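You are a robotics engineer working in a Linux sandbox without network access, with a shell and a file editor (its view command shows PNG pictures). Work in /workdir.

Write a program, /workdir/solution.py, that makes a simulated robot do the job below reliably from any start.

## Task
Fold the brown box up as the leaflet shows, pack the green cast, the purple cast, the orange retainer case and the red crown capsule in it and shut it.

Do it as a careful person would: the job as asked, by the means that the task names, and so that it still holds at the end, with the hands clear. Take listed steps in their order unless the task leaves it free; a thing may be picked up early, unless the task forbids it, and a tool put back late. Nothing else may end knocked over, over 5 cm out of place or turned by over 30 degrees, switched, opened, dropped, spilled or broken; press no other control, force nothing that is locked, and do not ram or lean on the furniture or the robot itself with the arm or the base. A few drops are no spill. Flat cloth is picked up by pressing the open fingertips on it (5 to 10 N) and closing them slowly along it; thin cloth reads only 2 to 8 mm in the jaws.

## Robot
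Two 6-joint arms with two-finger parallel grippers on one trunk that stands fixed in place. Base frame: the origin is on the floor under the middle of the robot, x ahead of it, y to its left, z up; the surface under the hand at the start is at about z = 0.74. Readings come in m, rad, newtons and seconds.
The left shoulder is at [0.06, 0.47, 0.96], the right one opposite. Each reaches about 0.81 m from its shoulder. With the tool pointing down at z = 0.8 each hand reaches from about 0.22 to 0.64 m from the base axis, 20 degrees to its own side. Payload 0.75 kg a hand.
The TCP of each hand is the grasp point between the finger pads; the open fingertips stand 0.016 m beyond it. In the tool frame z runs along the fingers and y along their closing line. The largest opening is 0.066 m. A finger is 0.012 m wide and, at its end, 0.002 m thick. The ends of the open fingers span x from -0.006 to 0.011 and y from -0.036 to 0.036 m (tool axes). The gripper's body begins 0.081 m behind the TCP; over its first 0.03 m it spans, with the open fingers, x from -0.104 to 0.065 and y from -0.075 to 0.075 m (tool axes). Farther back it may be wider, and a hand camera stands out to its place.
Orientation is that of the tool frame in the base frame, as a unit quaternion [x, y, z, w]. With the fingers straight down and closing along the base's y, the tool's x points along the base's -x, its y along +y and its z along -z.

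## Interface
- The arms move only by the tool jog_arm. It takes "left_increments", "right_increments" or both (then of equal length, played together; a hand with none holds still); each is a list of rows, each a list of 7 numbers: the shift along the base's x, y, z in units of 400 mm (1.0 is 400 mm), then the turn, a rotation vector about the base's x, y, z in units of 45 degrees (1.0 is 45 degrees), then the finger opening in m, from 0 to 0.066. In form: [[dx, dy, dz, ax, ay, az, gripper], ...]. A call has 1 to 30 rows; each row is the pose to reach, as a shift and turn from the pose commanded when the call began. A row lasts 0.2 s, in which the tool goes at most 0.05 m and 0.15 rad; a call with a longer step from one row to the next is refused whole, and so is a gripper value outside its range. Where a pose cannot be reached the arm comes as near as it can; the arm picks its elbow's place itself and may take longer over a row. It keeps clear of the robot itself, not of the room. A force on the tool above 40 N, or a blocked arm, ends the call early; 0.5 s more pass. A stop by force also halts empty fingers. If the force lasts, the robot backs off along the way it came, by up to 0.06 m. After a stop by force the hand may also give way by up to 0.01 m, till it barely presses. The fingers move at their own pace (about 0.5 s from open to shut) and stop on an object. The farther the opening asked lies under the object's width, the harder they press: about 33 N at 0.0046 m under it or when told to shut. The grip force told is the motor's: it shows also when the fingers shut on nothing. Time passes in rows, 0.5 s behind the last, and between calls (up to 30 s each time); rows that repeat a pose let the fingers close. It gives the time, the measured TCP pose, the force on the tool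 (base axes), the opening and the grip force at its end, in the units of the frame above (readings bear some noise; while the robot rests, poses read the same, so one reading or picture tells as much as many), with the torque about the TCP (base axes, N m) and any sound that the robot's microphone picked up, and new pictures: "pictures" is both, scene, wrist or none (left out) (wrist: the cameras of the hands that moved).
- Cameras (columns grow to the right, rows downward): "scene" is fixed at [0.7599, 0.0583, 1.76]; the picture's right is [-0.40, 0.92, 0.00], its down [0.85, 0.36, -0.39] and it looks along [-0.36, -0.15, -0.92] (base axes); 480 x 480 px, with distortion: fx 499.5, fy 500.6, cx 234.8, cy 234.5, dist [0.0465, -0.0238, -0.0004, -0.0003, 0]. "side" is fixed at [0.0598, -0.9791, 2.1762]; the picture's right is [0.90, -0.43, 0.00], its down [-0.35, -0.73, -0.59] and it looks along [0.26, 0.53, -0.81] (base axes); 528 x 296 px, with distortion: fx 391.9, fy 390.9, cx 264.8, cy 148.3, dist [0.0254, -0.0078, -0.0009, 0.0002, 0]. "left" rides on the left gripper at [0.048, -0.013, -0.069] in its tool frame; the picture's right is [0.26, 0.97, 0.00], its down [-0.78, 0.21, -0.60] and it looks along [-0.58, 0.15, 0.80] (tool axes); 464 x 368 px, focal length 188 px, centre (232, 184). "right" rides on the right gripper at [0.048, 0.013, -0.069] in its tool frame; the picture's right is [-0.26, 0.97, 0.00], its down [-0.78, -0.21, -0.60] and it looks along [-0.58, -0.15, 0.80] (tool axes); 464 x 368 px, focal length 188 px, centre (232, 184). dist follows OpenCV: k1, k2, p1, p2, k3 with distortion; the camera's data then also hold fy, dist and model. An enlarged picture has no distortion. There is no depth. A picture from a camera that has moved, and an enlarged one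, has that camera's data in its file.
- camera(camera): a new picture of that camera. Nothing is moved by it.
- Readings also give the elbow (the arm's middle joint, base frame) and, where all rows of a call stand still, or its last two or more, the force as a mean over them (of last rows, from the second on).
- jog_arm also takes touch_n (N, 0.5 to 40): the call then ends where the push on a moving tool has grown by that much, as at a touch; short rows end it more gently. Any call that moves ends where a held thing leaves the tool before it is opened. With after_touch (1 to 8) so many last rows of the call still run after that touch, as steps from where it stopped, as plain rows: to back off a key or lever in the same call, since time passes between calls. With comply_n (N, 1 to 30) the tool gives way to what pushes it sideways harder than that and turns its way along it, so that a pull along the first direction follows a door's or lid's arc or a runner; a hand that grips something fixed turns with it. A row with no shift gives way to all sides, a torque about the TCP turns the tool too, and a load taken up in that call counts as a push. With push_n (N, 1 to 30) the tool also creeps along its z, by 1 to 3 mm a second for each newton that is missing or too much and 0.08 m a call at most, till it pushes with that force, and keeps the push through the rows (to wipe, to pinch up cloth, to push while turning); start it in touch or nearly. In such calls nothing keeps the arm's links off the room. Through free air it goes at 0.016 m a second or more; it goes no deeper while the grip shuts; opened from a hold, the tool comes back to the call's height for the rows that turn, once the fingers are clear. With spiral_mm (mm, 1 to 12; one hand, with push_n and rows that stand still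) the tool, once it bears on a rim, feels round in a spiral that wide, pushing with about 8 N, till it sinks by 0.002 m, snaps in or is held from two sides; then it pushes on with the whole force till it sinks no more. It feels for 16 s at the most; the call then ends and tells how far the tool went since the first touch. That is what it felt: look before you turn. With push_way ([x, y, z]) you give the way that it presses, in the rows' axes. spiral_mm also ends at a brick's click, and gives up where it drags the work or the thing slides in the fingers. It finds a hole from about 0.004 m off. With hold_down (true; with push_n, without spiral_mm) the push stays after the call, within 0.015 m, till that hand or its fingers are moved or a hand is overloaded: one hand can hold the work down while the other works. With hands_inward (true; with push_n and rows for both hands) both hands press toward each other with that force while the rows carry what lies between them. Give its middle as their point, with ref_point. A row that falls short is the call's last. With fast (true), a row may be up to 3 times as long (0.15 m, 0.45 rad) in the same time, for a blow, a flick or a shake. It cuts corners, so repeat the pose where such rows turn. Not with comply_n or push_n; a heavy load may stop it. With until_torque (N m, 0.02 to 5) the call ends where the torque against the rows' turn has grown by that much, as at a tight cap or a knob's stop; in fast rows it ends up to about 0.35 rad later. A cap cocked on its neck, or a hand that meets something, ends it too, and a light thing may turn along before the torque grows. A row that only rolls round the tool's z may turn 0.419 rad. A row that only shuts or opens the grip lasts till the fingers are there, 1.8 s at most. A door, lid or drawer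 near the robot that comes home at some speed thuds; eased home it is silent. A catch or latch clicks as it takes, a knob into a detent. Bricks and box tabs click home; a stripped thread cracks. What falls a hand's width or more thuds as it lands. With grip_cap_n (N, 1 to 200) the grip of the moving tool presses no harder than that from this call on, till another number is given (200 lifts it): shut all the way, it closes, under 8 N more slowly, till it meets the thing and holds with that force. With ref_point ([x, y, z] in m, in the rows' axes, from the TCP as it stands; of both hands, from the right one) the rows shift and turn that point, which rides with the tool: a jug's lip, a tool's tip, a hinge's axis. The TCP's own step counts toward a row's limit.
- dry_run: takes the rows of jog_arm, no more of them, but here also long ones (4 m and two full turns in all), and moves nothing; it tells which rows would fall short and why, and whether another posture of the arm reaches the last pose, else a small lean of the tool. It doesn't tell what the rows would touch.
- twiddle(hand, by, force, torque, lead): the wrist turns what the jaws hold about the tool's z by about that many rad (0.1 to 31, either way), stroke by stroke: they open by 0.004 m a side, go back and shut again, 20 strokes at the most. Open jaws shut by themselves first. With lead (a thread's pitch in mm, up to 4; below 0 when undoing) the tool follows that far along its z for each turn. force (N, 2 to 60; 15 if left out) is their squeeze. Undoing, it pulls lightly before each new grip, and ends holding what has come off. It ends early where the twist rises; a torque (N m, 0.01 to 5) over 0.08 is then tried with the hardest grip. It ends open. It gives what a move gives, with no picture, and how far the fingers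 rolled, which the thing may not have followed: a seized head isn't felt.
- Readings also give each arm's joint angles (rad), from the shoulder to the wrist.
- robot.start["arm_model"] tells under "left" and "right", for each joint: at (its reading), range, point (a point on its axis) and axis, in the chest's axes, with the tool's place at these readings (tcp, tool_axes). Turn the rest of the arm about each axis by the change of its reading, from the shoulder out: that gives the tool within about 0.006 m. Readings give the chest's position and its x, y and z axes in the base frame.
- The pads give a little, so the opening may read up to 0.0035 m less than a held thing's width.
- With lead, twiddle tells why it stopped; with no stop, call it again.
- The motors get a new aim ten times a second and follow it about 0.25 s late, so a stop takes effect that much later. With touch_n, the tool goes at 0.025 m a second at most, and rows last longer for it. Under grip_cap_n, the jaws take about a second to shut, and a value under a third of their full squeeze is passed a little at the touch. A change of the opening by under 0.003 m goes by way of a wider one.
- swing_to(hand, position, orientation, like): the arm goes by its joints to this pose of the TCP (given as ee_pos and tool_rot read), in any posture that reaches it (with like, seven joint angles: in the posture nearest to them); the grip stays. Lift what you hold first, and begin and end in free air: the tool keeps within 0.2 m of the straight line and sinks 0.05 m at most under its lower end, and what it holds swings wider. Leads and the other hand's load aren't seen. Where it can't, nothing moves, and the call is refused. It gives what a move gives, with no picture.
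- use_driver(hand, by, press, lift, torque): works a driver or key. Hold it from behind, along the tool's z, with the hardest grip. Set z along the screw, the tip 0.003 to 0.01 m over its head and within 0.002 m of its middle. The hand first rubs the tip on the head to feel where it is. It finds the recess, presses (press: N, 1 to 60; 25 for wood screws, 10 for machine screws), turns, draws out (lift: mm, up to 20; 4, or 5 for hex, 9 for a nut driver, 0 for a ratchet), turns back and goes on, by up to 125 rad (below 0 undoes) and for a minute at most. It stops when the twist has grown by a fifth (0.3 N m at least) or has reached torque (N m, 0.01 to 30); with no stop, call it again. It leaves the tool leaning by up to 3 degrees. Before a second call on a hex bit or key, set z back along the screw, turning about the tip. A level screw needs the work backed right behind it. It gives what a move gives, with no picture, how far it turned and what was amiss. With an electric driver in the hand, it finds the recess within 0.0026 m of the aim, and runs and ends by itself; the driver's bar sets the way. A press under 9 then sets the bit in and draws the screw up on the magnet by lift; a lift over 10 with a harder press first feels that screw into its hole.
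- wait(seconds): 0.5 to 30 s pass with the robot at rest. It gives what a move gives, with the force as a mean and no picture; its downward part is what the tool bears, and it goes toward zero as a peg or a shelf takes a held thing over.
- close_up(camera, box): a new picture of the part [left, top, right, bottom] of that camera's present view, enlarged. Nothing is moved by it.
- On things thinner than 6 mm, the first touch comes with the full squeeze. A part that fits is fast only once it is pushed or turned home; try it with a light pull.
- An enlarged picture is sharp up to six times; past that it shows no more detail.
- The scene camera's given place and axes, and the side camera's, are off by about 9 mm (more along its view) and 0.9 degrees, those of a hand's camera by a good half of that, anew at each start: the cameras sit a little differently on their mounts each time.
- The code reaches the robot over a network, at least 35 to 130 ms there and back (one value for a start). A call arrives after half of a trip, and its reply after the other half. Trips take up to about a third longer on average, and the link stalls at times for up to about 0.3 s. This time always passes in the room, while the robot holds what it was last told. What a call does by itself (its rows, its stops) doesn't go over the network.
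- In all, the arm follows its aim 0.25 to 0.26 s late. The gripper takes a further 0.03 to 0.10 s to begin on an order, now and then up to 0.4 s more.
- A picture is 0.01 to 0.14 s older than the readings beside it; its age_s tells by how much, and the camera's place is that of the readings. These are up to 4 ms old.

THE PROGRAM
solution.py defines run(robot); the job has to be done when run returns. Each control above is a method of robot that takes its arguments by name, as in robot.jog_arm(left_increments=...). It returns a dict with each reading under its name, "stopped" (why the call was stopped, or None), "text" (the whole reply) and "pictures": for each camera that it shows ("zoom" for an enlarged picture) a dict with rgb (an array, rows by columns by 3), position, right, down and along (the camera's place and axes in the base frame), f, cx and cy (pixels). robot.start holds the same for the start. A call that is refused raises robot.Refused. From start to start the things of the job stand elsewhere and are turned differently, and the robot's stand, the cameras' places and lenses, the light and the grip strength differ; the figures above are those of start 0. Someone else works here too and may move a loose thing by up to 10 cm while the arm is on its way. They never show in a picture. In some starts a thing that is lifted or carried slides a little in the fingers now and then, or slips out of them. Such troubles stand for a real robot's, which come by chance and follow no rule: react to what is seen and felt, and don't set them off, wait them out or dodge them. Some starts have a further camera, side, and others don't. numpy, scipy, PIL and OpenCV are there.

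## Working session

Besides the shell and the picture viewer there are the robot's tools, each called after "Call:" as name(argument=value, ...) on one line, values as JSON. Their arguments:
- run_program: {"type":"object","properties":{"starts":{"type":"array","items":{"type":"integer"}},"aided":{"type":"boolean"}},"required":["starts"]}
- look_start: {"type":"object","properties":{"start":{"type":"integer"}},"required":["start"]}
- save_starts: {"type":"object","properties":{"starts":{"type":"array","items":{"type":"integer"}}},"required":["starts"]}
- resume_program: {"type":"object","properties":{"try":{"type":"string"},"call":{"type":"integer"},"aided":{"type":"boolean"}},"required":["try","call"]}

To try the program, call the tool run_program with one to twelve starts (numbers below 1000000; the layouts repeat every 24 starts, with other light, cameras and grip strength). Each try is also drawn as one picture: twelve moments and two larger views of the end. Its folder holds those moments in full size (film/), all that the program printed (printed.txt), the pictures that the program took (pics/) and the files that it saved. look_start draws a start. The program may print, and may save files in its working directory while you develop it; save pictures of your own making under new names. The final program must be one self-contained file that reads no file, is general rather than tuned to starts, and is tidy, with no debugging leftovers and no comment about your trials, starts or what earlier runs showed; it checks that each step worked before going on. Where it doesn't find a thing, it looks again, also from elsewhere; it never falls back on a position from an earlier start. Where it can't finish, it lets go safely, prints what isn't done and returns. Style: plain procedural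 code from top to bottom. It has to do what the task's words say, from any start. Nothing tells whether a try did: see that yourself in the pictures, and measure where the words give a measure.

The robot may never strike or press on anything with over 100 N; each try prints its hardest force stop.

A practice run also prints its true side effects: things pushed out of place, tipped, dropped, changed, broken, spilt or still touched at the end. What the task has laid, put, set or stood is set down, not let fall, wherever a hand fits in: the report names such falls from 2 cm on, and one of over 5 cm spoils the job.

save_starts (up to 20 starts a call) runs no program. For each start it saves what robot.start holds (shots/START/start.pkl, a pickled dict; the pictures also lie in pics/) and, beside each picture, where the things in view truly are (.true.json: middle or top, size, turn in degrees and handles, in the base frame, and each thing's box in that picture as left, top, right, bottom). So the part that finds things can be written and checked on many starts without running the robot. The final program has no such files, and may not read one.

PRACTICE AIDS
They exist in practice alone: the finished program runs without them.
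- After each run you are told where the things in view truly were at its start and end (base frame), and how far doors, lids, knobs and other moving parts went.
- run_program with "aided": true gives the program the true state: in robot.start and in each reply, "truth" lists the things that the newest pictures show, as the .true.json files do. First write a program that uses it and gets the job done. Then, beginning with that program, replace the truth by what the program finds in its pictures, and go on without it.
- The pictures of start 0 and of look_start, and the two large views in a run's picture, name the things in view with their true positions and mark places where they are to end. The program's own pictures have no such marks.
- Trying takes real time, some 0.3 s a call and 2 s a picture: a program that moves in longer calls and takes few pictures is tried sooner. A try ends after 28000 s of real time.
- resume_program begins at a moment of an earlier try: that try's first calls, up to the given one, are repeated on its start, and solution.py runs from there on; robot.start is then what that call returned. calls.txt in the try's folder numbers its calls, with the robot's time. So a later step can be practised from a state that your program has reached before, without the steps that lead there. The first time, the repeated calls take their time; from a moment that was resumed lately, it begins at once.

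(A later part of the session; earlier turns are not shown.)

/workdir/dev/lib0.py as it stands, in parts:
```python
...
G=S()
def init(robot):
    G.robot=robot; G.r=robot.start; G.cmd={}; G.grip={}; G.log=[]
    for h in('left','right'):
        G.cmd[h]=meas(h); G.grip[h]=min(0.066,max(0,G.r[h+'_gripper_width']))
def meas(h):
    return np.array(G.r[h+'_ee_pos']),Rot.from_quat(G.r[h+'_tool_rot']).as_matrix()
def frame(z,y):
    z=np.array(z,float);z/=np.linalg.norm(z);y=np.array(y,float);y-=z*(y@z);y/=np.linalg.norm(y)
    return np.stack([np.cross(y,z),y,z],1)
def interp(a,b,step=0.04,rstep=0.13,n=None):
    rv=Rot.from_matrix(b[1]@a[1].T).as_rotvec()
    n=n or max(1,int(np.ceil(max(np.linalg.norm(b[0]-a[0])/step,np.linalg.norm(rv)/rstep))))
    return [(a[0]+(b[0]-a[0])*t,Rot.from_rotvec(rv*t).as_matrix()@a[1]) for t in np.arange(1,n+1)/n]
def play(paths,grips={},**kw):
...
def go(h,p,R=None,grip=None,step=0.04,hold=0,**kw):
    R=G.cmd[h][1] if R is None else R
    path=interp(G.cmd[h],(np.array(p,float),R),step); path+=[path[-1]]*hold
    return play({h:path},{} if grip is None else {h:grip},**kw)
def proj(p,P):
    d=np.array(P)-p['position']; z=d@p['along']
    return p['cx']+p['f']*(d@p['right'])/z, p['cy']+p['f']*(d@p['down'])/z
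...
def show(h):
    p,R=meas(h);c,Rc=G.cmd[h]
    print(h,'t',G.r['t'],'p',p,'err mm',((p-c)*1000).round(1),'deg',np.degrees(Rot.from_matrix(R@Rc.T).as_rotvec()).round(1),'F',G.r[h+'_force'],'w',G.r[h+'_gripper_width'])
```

Call:
run_program(starts=[0])

```text
start 0: the program ran to its end; ended at 13 s after 13 calls; force stops 0; side effects: none; picture: runs/005_start0/film.png
truly, at the start (base frame, m): brown box middle [0.437, 0.029, 0.741], turned 0.0 degrees; green cast middle [0.442, -0.235, 0.758], turned -87.0 degrees; brown box inside top [0.437, 0.031, 0.743], turned 0.0 degrees; purple cast middle [0.549, -0.313, 0.758], turned -87.0 degrees; orange retainer case middle [0.545, -0.227, 0.757], turned -87.0 degrees; red crown capsule middle [0.449, -0.323, 0.755], turned -87.0 degrees; brown box left side middle [0.323, 0.029, 0.741], turned to 0.0 degrees (shut 90.0, open 0.0); brown box left back ear middle [0.324, 0.133, 0.741], turned to 0.0 degrees (shut 90.0, open 0.0); brown box back wall middle [0.438, 0.133, 0.741], turned to -0.0 degrees (shut 90.0, open 0.0); dispatch tray middle [0.496, -0.274, 0.746], turned -87.0 degrees; brown box left front ear middle [0.323, -0.078, 0.741], turned to -0.0 degrees (shut 90.0, open 0.0); brown box front wall middle [0.437, -0.075, 0.741], turned to -0.0 degrees (shut 90.0, open 0.0); brown box inner wall middle [0.437, -0.127, 0.741], turned to 0.0 degrees (shut 90.0, open 0.0); brown box wall top middle [0.437, -0.101, 0.741], turned to -0.0 degrees (shut 90.0, open 0.0); brown box left lid wing middle [0.334, 0.235, 0.741], turned to 0.0 degrees (shut 90.0, open 0.0); brown box lid middle [0.438, 0.232, 0.741], turned to 0.0 degrees (shut 90.0, open 0.0)
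truly, at the end (base frame, m): brown box middle [0.437, 0.029, 0.741], turned 0.0 degrees; green cast middle [0.442, -0.235, 0.758], turned -87.0 degrees; brown box inside top [0.437, 0.031, 0.743], turned 0.0 degrees; purple cast middle [0.549, -0.313, 0.758], turned -87.0 degrees; orange retainer case middle [0.545, -0.227, 0.757], turned -87.0 degrees; red crown capsule middle [0.449, -0.323, 0.755], turned -87.0 degrees; brown box right side middle [0.552, 0.029, 0.741], turned to 0.0 degrees (shut 90.0, open 0.0); brown box right front ear middle [0.551, -0.078, 0.741], turned to -0.0 degrees (shut 90.0, open 0.0); brown box front wall middle [0.437, -0.075, 0.741], turned to -0.0 degrees (shut 90.0, open 0.0); brown box wall top middle [0.437, -0.101, 0.741], turned to -0.0 degrees (shut 90.0, open 0.0); brown box inner wall middle [0.437, -0.127, 0.741], turned to 0.0 degrees (shut 90.0, open 0.0); brown box right back ear middle [0.552, 0.132, 0.741], turned to 0.0 degrees (shut 90.0, open 0.0); brown box back wall middle [0.438, 0.133, 0.741], turned to -0.0 degrees (shut 90.0, open 0.0); brown box left side middle [0.323, 0.029, 0.741], turned to 0.0 degrees (shut 90.0, open 0.0); brown box left front ear middle [0.323, -0.078, 0.741], turned to -0.0 degrees (shut 90.0, open 0.0); brown box left back ear middle [0.324, 0.133, 0.741], turned to 0.0 degrees (shut 90.0, open 0.0)
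truly, parts that move: brown box left side turns from 90 (shut) to 0 (open) degrees: 0 at the start, 0 to 0 on the way, 0 at the end; brown box left back ear turns from 90 (shut) to 0 (open) degrees: 0 at the start, 0 to 0 on the way, 0 at the end; brown box back wall turns from 90 (shut) to 0 (open) degrees: -0 at the start, -0 to -0 on the way, -0 at the end; brown box left front ear turns from 90 (shut) to 0 (open) degrees: -0 at the start, -0 to -0 on the way, -0 at the end; brown box front wall turns from 90 (shut) to 0 (open) degrees: -0 at the start, -0 to -0 on the way, -0 at the end; brown box inner wall turns from 90 (shut) to 0 (open) degrees: 0 at the start, 0 to 0 on the way, 0 at the end; brown box wall top turns from 90 (shut) to 0 (open) degrees: -0 at the start, -0 to -0 on the way, -0 at the end; brown box left lid wing turns from 90 (shut) to 0 (open) degrees: 0 at the start, 0 to 0 on the way, 0 at the end
right t 6.5 p [ 0.5    -0.022   0.9957] err mm [ 0.  -2.  -4.3] deg [-0.2  0.7 -0.1] F [-8.7, -6.8, 1.7] w 0.0661
right t 8.7 p [ 0.4995 -0.0213  0.997 ] err mm [-0.5 -1.3 -3. ] deg [0.2 0.7 0.3] F [-4.2, -5.3, 1.6] w 0.0
right t 12.0 p [ 0.4989 -0.0194  0.9975] err mm [-1.1  0.6 -2.5] deg [ 1.1 15.  -1. ] F [-10.9, -5.3, 1.7] w 0.0
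right t 13.2 p [ 0.499  -0.0193  0.9977] err mm [-1.   0.7 -2.3] deg [ 13.1 102.3 -15.7] F [-10.5, -6.5, 1.2] w 0.0
```

```bash
cd /workdir; cat runs/005_start0/printed.txt | cut -c1-200; python3 -c "
import pickle,numpy as np,cv2
Z=pickle.load(open('runs/005_start0/zooms.pkl','rb'))
g=lambda im:(255*(im[:,:,::-1]/255.)**0.6).astype('u1')
cv2.imwrite('tmp/a.png',np.vstack([np.hstack([g(Z[i]['rgb']) for i in (0,2,4)]),np.hstack([g(Z[i]['rgb']) for i in (1,3,5)])]))
"
```

```text
right t 6.5 p [ 0.5    -0.022   0.9957] err mm [ 0.  -2.  -4.3] deg [-0.2  0.7 -0.1] F [-8.7, -6.8, 1.7] w 0.0661
right t 8.7 p [ 0.4995 -0.0213  0.997 ] err mm [-0.5 -1.3 -3. ] deg [0.2 0.7 0.3] F [-4.2, -5.3, 1.6] w 0.0
right t 12.0 p [ 0.4989 -0.0194  0.9975] err mm [-1.1  0.6 -2.5] deg [ 1.1 15.  -1. ] F [-10.9, -5.3, 1.7] w 0.0
right t 13.2 p [ 0.499  -0.0193  0.9977] err mm [-1.   0.7 -2.3] deg [ 13.1 102.3 -15.7] F [-10.5, -6.5, 1.2] w 0.0
```

View /workdir/tmp/a.png

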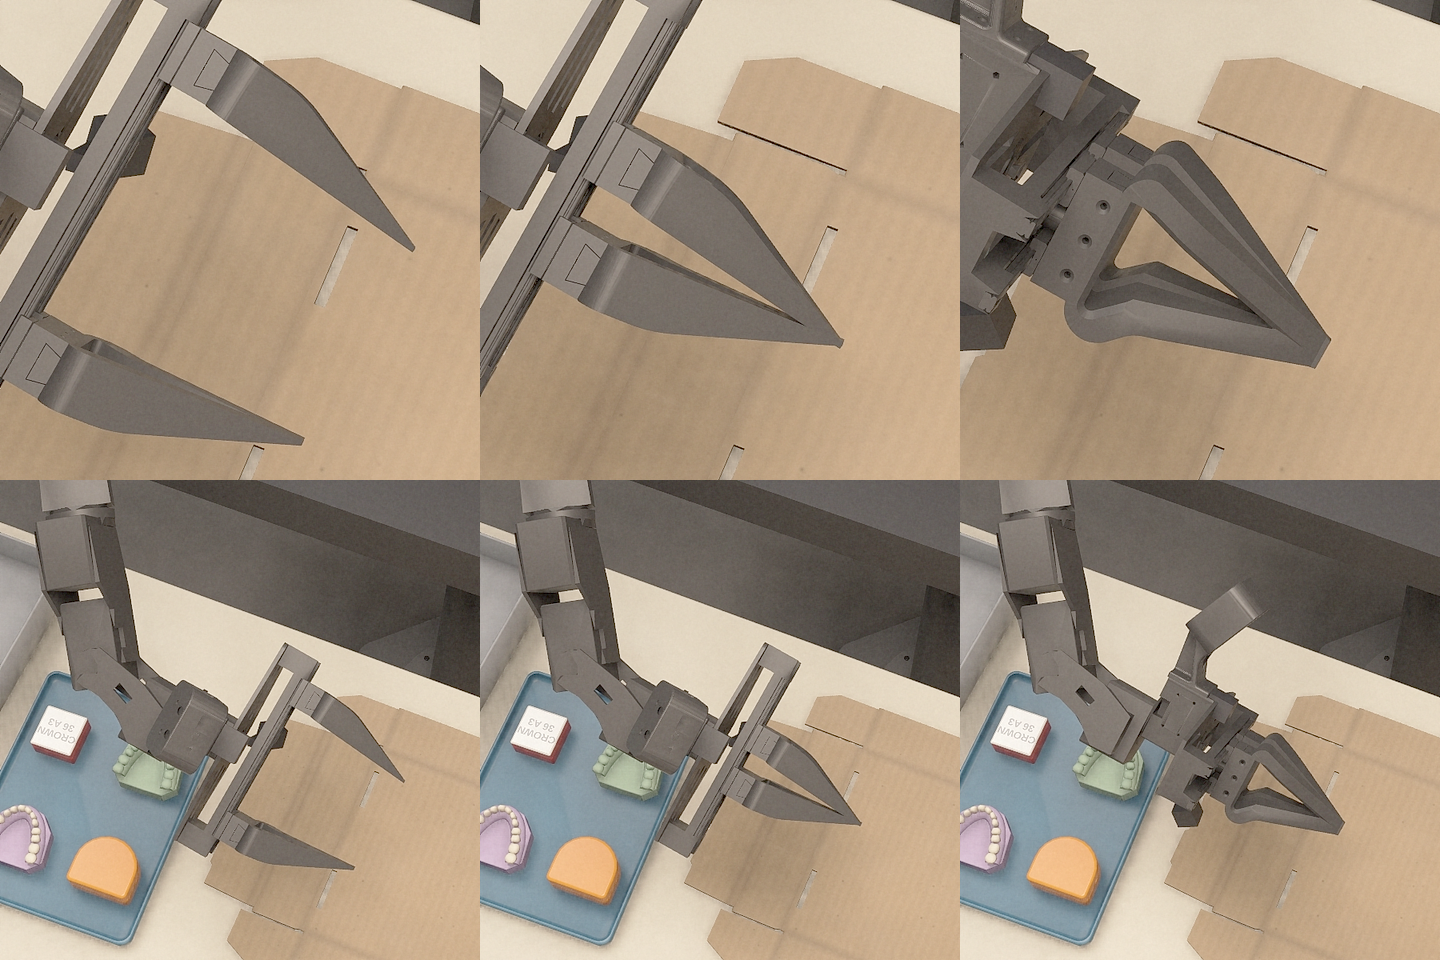

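```bash
cd /workdir; cat >> dev/lib0.py <<'E'
TIP=0.016
def tool(az,tilt,ydir):
    # z points down, leaning toward azimuth az (deg) by tilt (deg)
    a,t=np.radians(az),np.radians(tilt)
    R=frame([np.cos(a)*np.sin(t),np.sin(a)*np.sin(t),-np.cos(t)],ydir)
    return R
def tipgo(h,p,R=None,off=0,**kw):
    R=G.cmd[h][1] if R is None else R
    return go(h,np.array(p)-R@[0,off,TIP],R,**kw)
def tippath(h,pts,R=None,off=0,step=0.01,hold=0,**kw):
    path=[];cur=G.cmd[h]
    for i,p in enumerate(pts):
        Ri=(cur[1] if R is None else (R[i] if isinstance(R,list) else R))
        nxt=(np.array(p)-Ri@[0,off,TIP],Ri);path+=interp(cur,nxt,step);cur=nxt
    g=kw.pop('grip',None)
    return play({h:path+[path[-1]]*hold},{} if g is None else {h:g},**kw)
def tip(h,off=0):
    p,R=meas(h);return p+R@[0,off,TIP]
def angles(P,half=70,cam='scene'):
    pic=G.robot.start['pictures'][cam] if 'scene' in G.robot.start['pictures'] and not hasattr(G,'sc') else G.sc
    u,v=proj(pic,P);r=G.robot.close_up(camera=cam,box=[int(u-half),int(v-half),int(u+half),int(v+half)])
    T={t['name']:t for t in r.get('truth',[])}
    b=T.get('brown box')
    print('   box',b and (b['centre'],b['yaw'],b['tilt']),{''.join(w[0] for w in n.split()[2:]):t['now'] for n,t in T.items() if 'now' in t and abs(t['now'])>0.5})
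    return T
E
cat dev/lib0.py - > solution.py <<'E'
def run(robot):
    init(robot);t0=time.time()
    C=np.array([0.38,0.018,0.74])
    RL=tool(-70,35,[0,1,0])
    tipgo('left',C+[-0.02,0.04,0.1],RL,grip=0)
    tipgo('left',C+[-0.02,0.04,0.02],hold=2);show('left')
    for z in (0.012,0.006,0.0,-0.005,-0.01):
        tipgo('left',C+[-0.02,0.04,z],hold=2);show('left');print(tip('left'))
    RR=Rot.from_rotvec([0,np.radians(25),0]).as_matrix()@tool(90,20,[-1,0,0])
    print(RR)
    E=C+[0.137,-0.05,0]
    off=-0.034
    tipgo('right',E+[0.02,0,0.15],RR,off=off,grip=0.066);show('right')
    tipgo('right',E+[0.02,0,0.02],off=off,hold=2);show('right')
    for z in (0.01,0.005,0.0,-0.005):
        tipgo('right',E+[0.02,0,z],off=off,hold=2);show('right');print(tip('right',off))
    for x,z in ((0.01,-0.005),(0,-0.005),(-0.008,-0.005),(-0.012,0.0),(-0.015,0.008),(-0.02,0.016),(-0.03,0.025),(-0.04,0.03),(-0.05,0.03)):
        tippath('right',[E+[x,0,z]],off=off,step=0.003,hold=1,pictures='wrist');show('right');print(tip('right',off)-E)
        angles(E)
    tippath('right',[E+[0.02,0,0.02]],off=off,hold=1);angles(E)
    robot.wait(seconds=10);angles(E)
    print(time.time()-t0)
E
```

```text
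(no output)
```

Call:
run_program(starts=[15], aided=true)

```text
start 15: the program ran to its end; ended at 46 s after 35 calls; force stops 0; side effects: post box is still touched; picture: runs/006_start15/film.png
truly, at the start (base frame, m): brown box middle [0.38, 0.018, 0.741], turned 0.0 degrees; green cast middle [0.328, -0.244, 0.758], turned -88.0 degrees; brown box inside top [0.38, 0.02, 0.743], turned 0.0 degrees; purple cast middle [0.433, -0.324, 0.758], turned -88.0 degrees; orange retainer case middle [0.431, -0.238, 0.757], turned -88.0 degrees; red crown capsule middle [0.333, -0.333, 0.755], turned -88.0 degrees; teal t-shirt middle [0.436, -0.55, 0.785], its own corners (two of the hem, then the upper outer ends) [[0.48, -0.414, 0.746], [0.454, -0.55, 0.745], [0.359, -0.464, 0.747], [0.515, -0.48, 0.745]], the middle of its top edge [0.427, -0.69, 0.753], 13% lying open; brown box left side middle [0.266, 0.019, 0.741], turned to -0.0 degrees (shut 90.0, open 0.0); dispatch tray middle [0.381, -0.284, 0.746], turned -88.0 degrees; brown box left front ear middle [0.265, -0.088, 0.741], turned to -0.0 degrees (shut 90.0, open 0.0); brown box left back ear middle [0.267, 0.123, 0.741], turned to 0.0 degrees (shut 90.0, open 0.0); brown box front wall middle [0.379, -0.086, 0.741], turned to -0.0 degrees (shut 90.0, open 0.0); brown box back wall middle [0.381, 0.123, 0.741], turned to -0.0 degrees (shut 90.0, open 0.0); brown box wall top middle [0.379, -0.112, 0.741], turned to -0.0 degrees (shut 90.0, open 0.0); grey laundry basket middle [0.565, -0.55, 0.765], turned -90.0 degrees; brown box inner wall middle [0.379, -0.137, 0.741], turned to 0.0 degrees (shut 90.0, open 0.0)
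truly, at the end (base frame, m): brown box middle [0.383, 0.015, 0.741], turned -1.0 degrees; green cast middle [0.328, -0.244, 0.758], turned -88.0 degrees; brown box inside top [0.383, 0.017, 0.743], turned -1.0 degrees; purple cast middle [0.433, -0.324, 0.758], turned -88.0 degrees; orange retainer case middle [0.431, -0.238, 0.757], turned -88.0 degrees; red crown capsule middle [0.333, -0.333, 0.755], turned -88.0 degrees; brown box back wall middle [0.384, 0.119, 0.741], turned to 0.0 degrees (shut 90.0, open 0.0); brown box right front ear middle [0.496, -0.093, 0.742], turned to -0.0 degrees (shut 90.0, open 0.0); brown box left back ear middle [0.27, 0.12, 0.742], turned to 0.0 degrees (shut 90.0, open 0.0); brown box left side middle [0.269, 0.016, 0.742], turned to 0.0 degrees (shut 90.0, open 0.0); brown box right side middle [0.497, 0.014, 0.742], turned to 0.0 degrees (shut 90.0, open 0.0); brown box front wall middle [0.382, -0.089, 0.742], turned to -0.0 degrees (shut 90.0, open 0.0); brown box wall top middle [0.382, -0.115, 0.742], turned to -0.0 degrees (shut 90.0, open 0.0); brown box inner wall middle [0.381, -0.141, 0.742], turned to -0.0 degrees (shut 90.0, open 0.0); brown box right back ear middle [0.498, 0.118, 0.742], turned to 0.0 degrees (shut 90.0, open 0.0); brown box lid middle [0.385, 0.218, 0.742], turned to -0.0 degrees (shut 90.0, open 0.0)
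truly, parts that move: brown box left side turns from 90 (shut) to 0 (open) degrees: -0 at the start, -0 to -0 on the way, 0 at the end; brown box left front ear turns from 90 (shut) to 0 (open) degrees: -0 at the start, -0 to -0 on the way, -0 at the end; brown box left back ear turns from 90 (shut) to 0 (open) degrees: 0 at the start, 0 to 0 on the way, 0 at the end; brown box front wall turns from 90 (shut) to 0 (open) degrees: -0 at the start, -0 to -0 on the way, -0 at the end; brown box back wall turns from 90 (shut) to 0 (open) degrees: -0 at the start, -0 to -0 on the way, 0 at the end; brown box wall top turns from 90 (shut) to 0 (open) degrees: -0 at the start, -0 to -0 on the way, -0 at the end; brown box inner wall turns from 90 (shut) to 0 (open) degrees: 0 at the start, 0 to 0 on the way, -0 at the end; brown box right side turns from 90 (shut) to 0 (open) degrees: 0 at the start, 0 to 0 on the way, 0 at the end
 0.4912 -0.096   0.7971] err mm [-21.3 -58.5   9.1] deg [ -5.8   1.  -13.2] F [11.9, 7.7, -0.9] w 0.0659
right t 15.2 p [ 0.4914 -0.0964  0.7923] err mm [-21.1 -58.9  14.3] deg [ -5.6   0.8 -13.2] F [9.9, 6.4, 0.3] w 0.0659
[ 0.5158 -0.0993  0.7639]
right t 16.3 p [ 0.4912 -0.0966  0.788 ] err mm [-21.3 -59.1  15. ] deg [ -5.5   0.5 -13.2] F [-1.9, -2.5, 0.8] w 0.0659
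[ 0.5157 -0.0995  0.7597]
right t 17.4 p [ 0.4916 -0.0964  0.7878] err mm [-20.9 -58.9  19.8] deg [ -5.3   0.3 -13.2] F [-7.6, -4.2, 3.0] w 0.0659
[ 0.5162 -0.0992  0.7595]
right t 18.6 p [ 0.4928 -0.0956  0.7844] err mm [-19.7 -58.1  21.4] deg [ -5.2  -0.  -13.2] F [-1.4, -1.3, 3.7] w 0.0659
[ 0.5176 -0.0984  0.7563]
right t 20.2 p [ 0.4852 -0.0996  0.7742] err mm [-17.3 -62.1  11.2] deg [ -5.2   0.3 -13.3] F [18.8, 10.3, 0.9] w 0.0659
[-0.0072 -0.0704  0.0059]
   box ([0.383, 0.015, 0.741], 0.0, 0) {}
right t 21.8 p [ 0.4768 -0.102   0.7742] err mm [-15.7 -64.5  11.2] deg [ -5.4   0.4 -13.5] F [18.7, 9.4, 0.4] w 0.0659
[-0.0156 -0.073   0.0059]
   box ([0.383, 0.015, 0.741], 0.0, 0) {}
right t 23.2 p [ 0.4707 -0.1019  0.7739] err mm [-13.8 -64.4  10.9] deg [ -5.5   0.3 -13.6] F [18.3, 8.0, 1.0] w 0.0659
[-0.0217 -0.073   0.0056]
   box ([0.383, 0.015, 0.741], 0.0, 0) {}
right t 24.6 p [ 0.4625 -0.1013  0.7742] err mm [-18.  -63.8   6.2] deg [ -5.8   0.8 -13.4] F [15.5, 7.8, -0.8] w 0.0659
[-0.0302 -0.0724  0.0057]
   box ([0.383, 0.015, 0.741], -1.0, 0) {}
right t 26.1 p [ 0.4565 -0.0992  0.7746] err mm [-21.  -61.7  -1.4] deg [ -6.2   1.3 -13. ] F [12.5, 9.6, -5.5] w 0.0659
[-0.0364 -0.0704  0.0059]
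   box ([0.383, 0.015, 0.741], -1.0, 0) {}
right t 27.7 p [ 0.4511 -0.0996  0.7825] err mm [-21.4 -62.1  -1.5] deg [ -6.4   1.4 -13. ] F [14.5, 9.2, -4.8] w 0.0659
[-0.0419 -0.0708  0.0138]
   box ([0.383, 0.015, 0.741], -1.0, 0) {}
right t 29.5 p [ 0.4404 -0.1001  0.7928] err mm [-22.1 -62.6  -0.2] deg [ -6.4   1.5 -13. ] F [14.1, 8.8, -4.4] w 0.0659
[-0.0526 -0.0713  0.024 ]
   box ([0.383, 0.015, 0.741], -1.0, 0) {}
right t 31.1 p [ 0.4298 -0.1     0.7997] err mm [-22.7 -62.5   1.7] deg [ -6.6   1.5 -12.9] F [14.6, 8.7, -4.4] w 0.0659
[-0.0633 -0.0713  0.0309]
   box ([0.383, 0.015, 0.741], -1.0, 0) {}
right t 32.8 p [ 0.4204 -0.0995  0.7996] err mm [-22.1 -62.    1.6] deg [ -6.7   1.6 -13. ] F [13.6, 8.1, -3.0] w 0.0659
[-0.0727 -0.0709  0.0308]
   box ([0.383, 0.015, 0.741], -1.0, 0) {}
   box ([0.383, 0.015, 0.741], -1.0, 0) {}
   box ([0.383, 0.015, 0.741], -1.0, 0) {}
80.68053317070007
```

```bash
cd /workdir; head -20 runs/006_start15/printed.txt | cut -c1-200
```

```text
left t 3.3 p [0.3538 0.0689 0.7809] err mm [-3.1  2.3  7.8] deg [-1.1 -0.2 -0.1] F [-0.6, 0.0, 2.6] w 0.0
left t 4.5 p [0.3534 0.0697 0.7733] err mm [-3.5  3.1  8.2] deg [-1.  -0.  -0.1] F [-0.5, 1.4, 3.5] w 0.0
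[0.3565 0.0609 0.7603]
left t 5.6 p [0.3532 0.0709 0.7661] err mm [-3.7  4.3  7. ] deg [-0.7  0.2 -0. ] F [-3.1, 3.3, 4.4] w 0.0
[0.3563 0.0621 0.7531]
left t 6.8 p [0.3531 0.0712 0.7602] err mm [-3.8  4.6  7.1] deg [-0.7  0.2 -0. ] F [-1.8, 4.3, 4.2] w 0.0
[0.3562 0.0624 0.7472]
left t 7.9 p [0.3529 0.0719 0.7561] err mm [-4.   5.3  8. ] deg [-0.6  0.1  0.1] F [-3.8, 4.5, 4.7] w 0.0
[0.356  0.0631 0.7431]
left t 9.1 p [0.3546 0.0699 0.7553] err mm [-2.3  3.3 12.2] deg [-1.  -0.1  0.1] F [-6.7, 7.0, 10.7] w 0.0
[0.3578 0.0611 0.7424]
[[-0.1445 -0.9063 -0.3971]
 [-0.9397  0.      0.342 ]
 [-0.31    0.4226 -0.8517]]
right t 12.3 p [ 0.4952 -0.0946  0.9318] err mm [-17.3 -57.1  13.8] deg [ -5.7   0.6 -13.4] F [-7.9, -4.8, 0.3] w 0.0659
right t 14.0 p [ 0.4912 -0.096   0.7971] err mm [-21.3 -58.5   9.1] deg [ -5.8   1.  -13.2] F [11.9, 7.7, -0.9] w 0.0659
right t 15.2 p [ 0.4914 -0.0964  0.7923] err mm [-21.1 -58.9  14.3] deg [ -5.6   0.8 -13.2] F [9.9, 6.4, 0.3] w 0.0659
[ 0.5158 -0.0993  0.7639]
right t 16.3 p [ 0.4912 -0.0966  0.788 ] err mm [-21.3 -59.1  15. ] deg [ -5.5   0.5 -13.2] F [-1.9, -2.5, 0.8] w 0.0659
[ 0.5157 -0.0995  0.7597]
```

View /workdir/runs/006_start15/film.png

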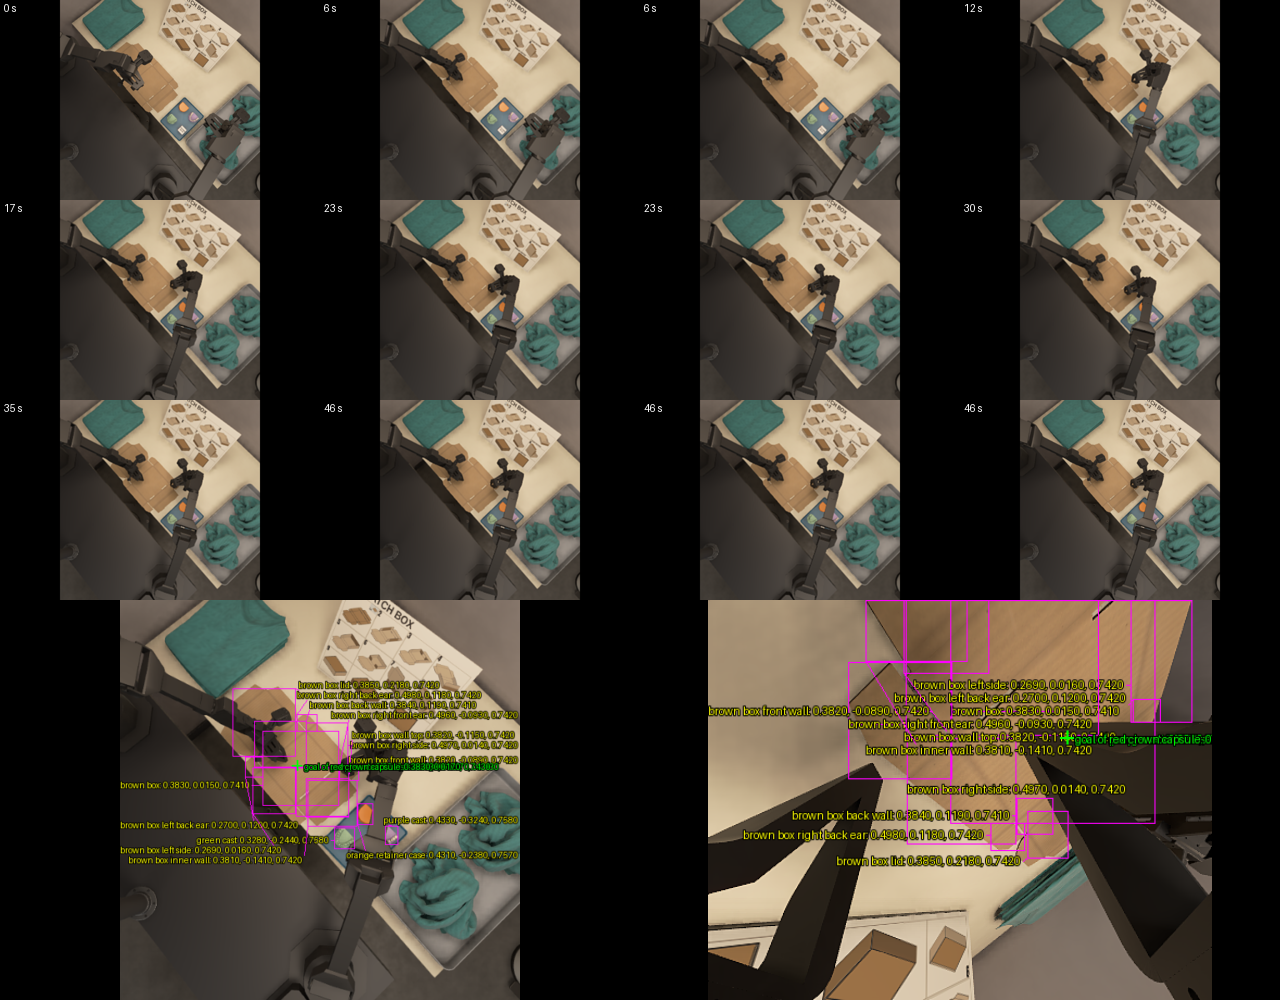

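```bash
cd /workdir
cat >> dev/lib0.py <<'E'
SH={'left':np.array([0.06,0.47,0.96]),'right':np.array([0.06,-0.47,0.96])}
L1=np.hypot(0.06,0.3);A1=np.arctan2(0.06,0.3);L2=0.3;L3=0.2
def rz(a): return Rot.from_rotvec([0,0,a]).as_matrix()
def ry(a): return Rot.from_rotvec([0,a,0]).as_matrix()
def rx(a): return Rot.from_rotvec([a,0,0]).as_matrix()
def fk(h,q):
    s=1 if h=='right' else -1
    R1=rz(s*q[0]);E=SH[h]+R1@ry(q[1]+A1)@[0,0,L1];R3=R1@ry(q[1]+q[3]);W=E+R3@[0,0,L2]
    R=R3@rz(s*q[4])@ry(q[5])@rz(s*q[6])
    return W+R[:,2]*L3,R
def ik(h,p,R):
    s=1 if h=='right' else -1
    w=p-R[:,2]*L3-SH[h];d=np.linalg.norm(w);q1=np.arctan2(w[1],w[0])
    c=np.clip((d*d-L1*L1-L2*L2)/(2*L1*L2),-1,1);e=np.arccos(c)
    q2=np.arctan2(np.hypot(w[0],w[1]),w[2])-np.arctan2(L2*np.sin(e),L1+L2*c)-A1;q4=e+A1
    a,b,c=Rot.from_matrix((rz(q1)@ry(q2+q4)).T@R).as_euler('ZYZ')
    return np.array([s*q1,q2,0,q4,s*a,b,s*c]),d
def sync(h,p=None,R=None):
    if p is None: p,R=meas(h)
    q,d=ik(h,p,R)
    G.r=G.robot.swing_to(hand=h,position=[float(x) for x in p],orientation=[float(x) for x in Rot.from_matrix(R).as_quat()],like=[float(x) for x in q])
    G.cmd[h]=(np.array(p),R);odd()
def odd():
    for l in G.r['text'].split('\n'):
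        if not l.startswith(('t:','left_','right_','chest','left joints','right joints')): print('   >>',l[:300])
_play=play
def play(paths,grips={},**kw):
    for h,p in paths.items():
        d=max(ik(h,*x)[1] for x in p)
        if d>0.595: print('   FAR',h,round(d,3))
    r=_play(paths,grips,**kw);odd();return r
E
cat > tmp/t.py <<'E'
exec(open('dev/lib0.py').read())
for i in (0,3,7):
  s=pickle.load(open(f'shots/{i}/start.pkl','rb'))
  for h in('left','right'):
    q=s[h+'_joint angles'];p,R=fk(h,q);Rm=Rot.from_quat(s[h+'_tool_rot']).as_matrix()
    print(p-s[h+'_ee_pos'],Rot.from_matrix(R@Rm.T).as_rotvec(),ik(h,np.array(s[h+'_ee_pos']),Rm)[0]-q)
E
python3 tmp/t.py
cat dev/lib0.py - > solution.py <<'E'
def run(robot):
    init(robot);t0=time.time()
    C=np.array([0.355,0.014,0.74]);B=rz(np.radians(-31));P=lambda x,y,z:C+B@[x,y,z]
    RL=tool(-70,35,[0,1,0])
    tipgo('left',P(-0.02,0.04,0.1),RL,grip=0);sync('left',*G.cmd['left']);show('left')
    for z in (0.02,0.003,-0.01):
        tipgo('left',P(-0.02,0.04,z),hold=2);show('left');print(tip('left'))
    RR=B@ry(np.radians(22))@tool(90,8,[-1,0,0])
    off=-0.034;E=lambda x,z:P(0.137+x,-0.05,z)
    tipgo('right',E(0.0,0.12),RR,off=off,grip=0.066);sync('right',*G.cmd['right']);show('right')
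    for z in (0.02,0.0,-0.005):
        tipgo('right',E(0.015,z),off=off,hold=2);show('right');print(tip('right',off))
    for x,z in ((0.005,-0.005),(-0.005,-0.005),(-0.012,0.0),(-0.015,0.008),(-0.02,0.016),(-0.03,0.025),(-0.04,0.03),(-0.05,0.03)):
        tippath('right',[E(x,z)],off=off,step=0.003,hold=1,pictures='wrist');print((B.T@(tip('right',off)-E(0,0))*1000).round(1),G.r['right_force'])
        angles(E(0,0))
    tippath('right',[E(0.01,0.02)],off=off,hold=1);angles(E(0,0))
    robot.wait(seconds=10);angles(E(0,0))
    print(time.time()-t0)
E
```

```text
[ 0.     -0.0001 -0.0005] [-0.0005  0.0025 -0.0002] [ 0.0009 -0.001   0.      0.0001 -0.0023 -0.0001  0.0008]
[ 0.0003  0.0008 -0.0004] [0.0014 0.0002 0.0017] [-0.0008 -0.0019  0.      0.0008 -0.0013  0.0016  0.0011]
[-0.0001 -0.0002 -0.0012] [0.0008 0.0011 0.    ] [-0.0001 -0.0022  0.     -0.0001 -0.0006  0.0012 -0.0001]
[ 0.0008  0.0002 -0.0003] [-0.001   0.0003  0.003 ] [-0.001  -0.0029  0.      0.002   0.001   0.0004  0.0019]
[ 0.      0.0002 -0.0012] [0.003  0.0027 0.    ] [ 0.0004 -0.0026  0.      0.0003 -0.0004 -0.0017  0.0004]
[ 0.0003 -0.     -0.0004] [ 0.0009  0.0023 -0.    ] [ 0.0007 -0.0027  0.      0.0021 -0.0011 -0.0016  0.0009]
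```

Call:
run_program(starts=[1], aided=true)

```text
start 1: the program ran to its end; ended at 41 s after 30 calls; force stops 0; side effects: post box is still touched; picture: runs/007_start1/film.png
truly, at the start (base frame, m): brown box middle [0.355, 0.014, 0.741], turned -31.0 degrees; green cast middle [0.367, -0.23, 0.758], turned -87.0 degrees; brown box inside top [0.356, 0.015, 0.743], turned -31.0 degrees; purple cast middle [0.473, -0.309, 0.758], turned -87.0 degrees; orange retainer case middle [0.47, -0.223, 0.757], turned -87.0 degrees; red crown capsule middle [0.373, -0.319, 0.755], turned -87.0 degrees; teal t-shirt middle [0.386, -0.55, 0.785], its own corners (two of the hem, then the upper outer ends) [[0.43, -0.414, 0.746], [0.404, -0.55, 0.745], [0.309, -0.464, 0.747], [0.465, -0.48, 0.745]], the middle of its top edge [0.377, -0.69, 0.753], 13% lying open; dispatch tray middle [0.42, -0.269, 0.746], turned -87.0 degrees; brown box left side middle [0.257, 0.073, 0.741], turned to 0.0 degrees (shut 90.0, open 0.0); grey laundry basket middle [0.515, -0.55, 0.765], turned -90.0 degrees; brown box left front ear middle [0.202, -0.019, 0.741], turned to -0.0 degrees (shut 90.0, open 0.0); brown box front wall middle [0.301, -0.076, 0.741], turned to -0.0 degrees (shut 90.0, open 0.0); brown box left back ear middle [0.311, 0.161, 0.741], turned to 0.0 degrees (shut 90.0, open 0.0); brown box wall top middle [0.288, -0.098, 0.741], turned to -0.0 degrees (shut 90.0, open 0.0); brown box back wall middle [0.409, 0.103, 0.741], turned to -0.0 degrees (shut 90.0, open 0.0); brown box right front ear middle [0.397, -0.137, 0.741], turned to -0.0 degrees (shut 90.0, open 0.0)
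truly, at the end (base frame, m): brown box middle [0.354, 0.002, 0.741], turned -35.0 degrees; green cast middle [0.367, -0.232, 0.758], turned -87.0 degrees; brown box inside top [0.355, 0.004, 0.743], turned -35.0 degrees; purple cast middle [0.474, -0.31, 0.758], turned -87.0 degrees; orange retainer case middle [0.47, -0.224, 0.757], turned -87.0 degrees; red crown capsule middle [0.374, -0.321, 0.755], turned -87.0 degrees; brown box right side middle [0.447, -0.064, 0.742], turned to 0.0 degrees (shut 90.0, open 0.0); brown box back wall middle [0.414, 0.087, 0.742], turned to 0.2 degrees (shut 90.0, open 0.0); brown box right front ear middle [0.385, -0.151, 0.742], turned to -0.0 degrees (shut 90.0, open 0.0); brown box left side middle [0.261, 0.069, 0.742], turned to 0.1 degrees (shut 90.0, open 0.0); brown box left back ear middle [0.321, 0.153, 0.742], turned to 0.1 degrees (shut 90.0, open 0.0); brown box right back ear middle [0.507, 0.021, 0.742], turned to 0.1 degrees (shut 90.0, open 0.0); brown box front wall middle [0.293, -0.083, 0.742], turned to 0.2 degrees (shut 90.0, open 0.0); brown box lid middle [0.472, 0.168, 0.742], turned to -0.2 degrees (shut 90.0, open 0.0); brown box wall top middle [0.278, -0.104, 0.742], turned to -0.0 degrees (shut 90.0, open 0.0); brown box left front ear middle [0.199, -0.018, 0.742], turned to -0.0 degrees (shut 90.0, open 0.0)
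truly, parts that move: brown box left side turns from 90 (shut) to 0 (open) degrees: 0 at the start, 0 to 0.1 on the way, 0.1 at the end; brown box left front ear turns from 90 (shut) to 0 (open) degrees: -0 at the start, -0 to -0 on the way, -0 at the end; brown box front wall turns from 90 (shut) to 0 (open) degrees: -0 at the start, -0 to 0.2 on the way, 0.2 at the end; brown box left back ear turns from 90 (shut) to 0 (open) degrees: 0 at the start, 0 to 0.1 on the way, 0.1 at the end; brown box wall top turns from 90 (shut) to 0 (open) degrees: -0 at the start, -0 to -0 on the way, -0 at the end; brown box back wall turns from 90 (shut) to 0 (open) degrees: -0 at the start, -0 to 0.2 on the way, 0.2 at the end; brown box right front ear turns from 90 (shut) to 0 (open) degrees: -0 at the start, -0 to -0 on the way, -0 at the end; brown box right side turns from 90 (shut) to 0 (open) degrees: 0 at the start, 0 to 11.8 on the way, 0 at the end
left t 2.7 p [0.3518 0.072  0.8463] err mm [-3.5  4.8 -6.8] deg [0.8 0.6 0. ] F [-6.1, 6.1, 1.9] w 0.0
left t 4.1 p [0.3543 0.0683 0.7687] err mm [-1.   1.1 -4.4] deg [ 0.1  0.3 -0.1] F [0.6, 0.4, 2.6] w 0.0
[0.3574 0.0597 0.7556]
left t 5.4 p [0.3544 0.0677 0.7587] err mm [-0.9  0.5  2.6] deg [-0.4 -0.1 -0. ] F [-5.6, 8.2, 15.1] w 0.0
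[0.3575 0.059  0.7457]
left t 6.6 p [0.3579 0.0635 0.7584] err mm [ 2.6 -3.7 15.3] deg [-1.5 -0.9  0.1] F [-10.8, 14.2, 26.2] w 0.0
[0.3613 0.0545 0.7456]
right t 9.9 p [ 0.4222 -0.0914  0.8804] err mm [-1.4 -3.3 -7. ] deg [-0.7  0.7  0.1] F [-9.2, -7.7, 0.7] w 0.0659
right t 11.5 p [ 0.4338 -0.0972  0.786 ] err mm [-2.7 -1.3 -1.4] deg [-0.5  0.1  0.1] F [2.9, 2.9, 3.0] w 0.0659
[ 0.4569 -0.1087  0.7586]
right t 12.7 p [ 0.4335 -0.0979  0.7652] err mm [-3.  -2.  -2.2] deg [-0.7  0.2  0.1] F [0.5, 0.6, 2.5] w 0.0659
[ 0.4565 -0.1095  0.7378]
right t 13.9 p [ 0.4336 -0.098   0.7641] err mm [-2.9 -2.1  1.7] deg [-0.5  0.4 -0.1] F [-8.7, -7.6, 10.6] w 0.0654
[ 0.4565 -0.1096  0.7366]
[13.8 -3.5 -3.5] [7.1, -1.9, 14.6]
   box ([0.36, 0.006, 0.741], -31.0, 0) {}
[13.3 -3.2 -3.3] [12.5, -3.7, 13.2]
   box ([0.36, 0.006, 0.741], -31.0, 0) {}
[ 9.3 -3.4 -3. ] [16.1, 0.4, 7.5]
   box ([0.36, 0.006, 0.741], -31.0, 0) {}
[ 5.7 -3.7 -2.7] [20.2, 4.9, 0.0]
   box ([0.36, 0.006, 0.741], -31.0, 0) {}
[ 3.2 -9.2 -2.8] [20.1, 2.1, -4.3]
   box ([0.358, 0.004, 0.741], -33.0, 0) {}
[  0.7 -13.8   0.3] [21.7, -1.8, -6.2]
   box ([0.356, 0.004, 0.741], -34.0, 0) {'rs': 4.3}
[ -1.8 -16.5   6.1] [24.1, -5.9, -5.2]
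   box ([0.354, 0.003, 0.741], -35.0, 0) {'rs': 11.7}
[ -3.  -18.5   6.2] [26.0, -8.4, -5.4]
   box ([0.353, 0.003, 0.741], -35.0, 0) {'rs': 11.8}
   box ([0.353, 0.003, 0.741], -35.0, 0) {}
   box ([0.354, 0.002, 0.741], -35.0, 0) {}
74.59334659576416
```

```bash
cd /workdir; cat dev/lib0.py - > solution.py <<'E'
def run(robot):
    init(robot);t0=time.time();rng=np.random.default_rng(1)
    T={t['name']:t for t in robot.start['truth']};C=np.array(T['brown box']['centre']);out=[]
    home={'left':[0.3,0.33,1.0],'right':[0.3,-0.35,1.0]}
    for h in home: sync(h,np.array(home[h]),tool(0,0,[0,1,0]))
    G.log=[]
    sc=robot.camera(camera='scene')['pictures']['scene']
    for h in home:
        s=1 if h=='right' else -1;k=0
        while k<12:
            p=C+[rng.uniform(-0.08,0.1),rng.uniform(-0.1,0.1)-0.04*s,rng.uniform(0.09,0.2)]
            R=tool(rng.uniform(-30,150)*s,rng.uniform(0,45),rz(s*rng.uniform(-0.5,1.9))@[0,1,0])
            q,d=ik(h,p,R)
            if d>0.58 or abs(q[4])>1.3 or abs(q[6])>2.2 or q[5]<0.5 or q[5]>2.0: continue
            k+=1
            go(h,p,R,grip=[0,0.066,0.03][k%3],hold=3,pictures='wrist')
            out.append((h,G.r['pictures'][h],G.log[-1]))
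            go(h,p+rng.normal(0,0.008,3),R@Rot.from_rotvec(rng.normal(0,0.04,3)).as_matrix(),step=0.005)
        go(h,home[h],tool(0,0,[0,1,0]))
    pickle.dump((out,G.log,T,sc),open('cal.pkl','wb'))
    print(time.time()-t0)
E
```

```text
(no output)
```

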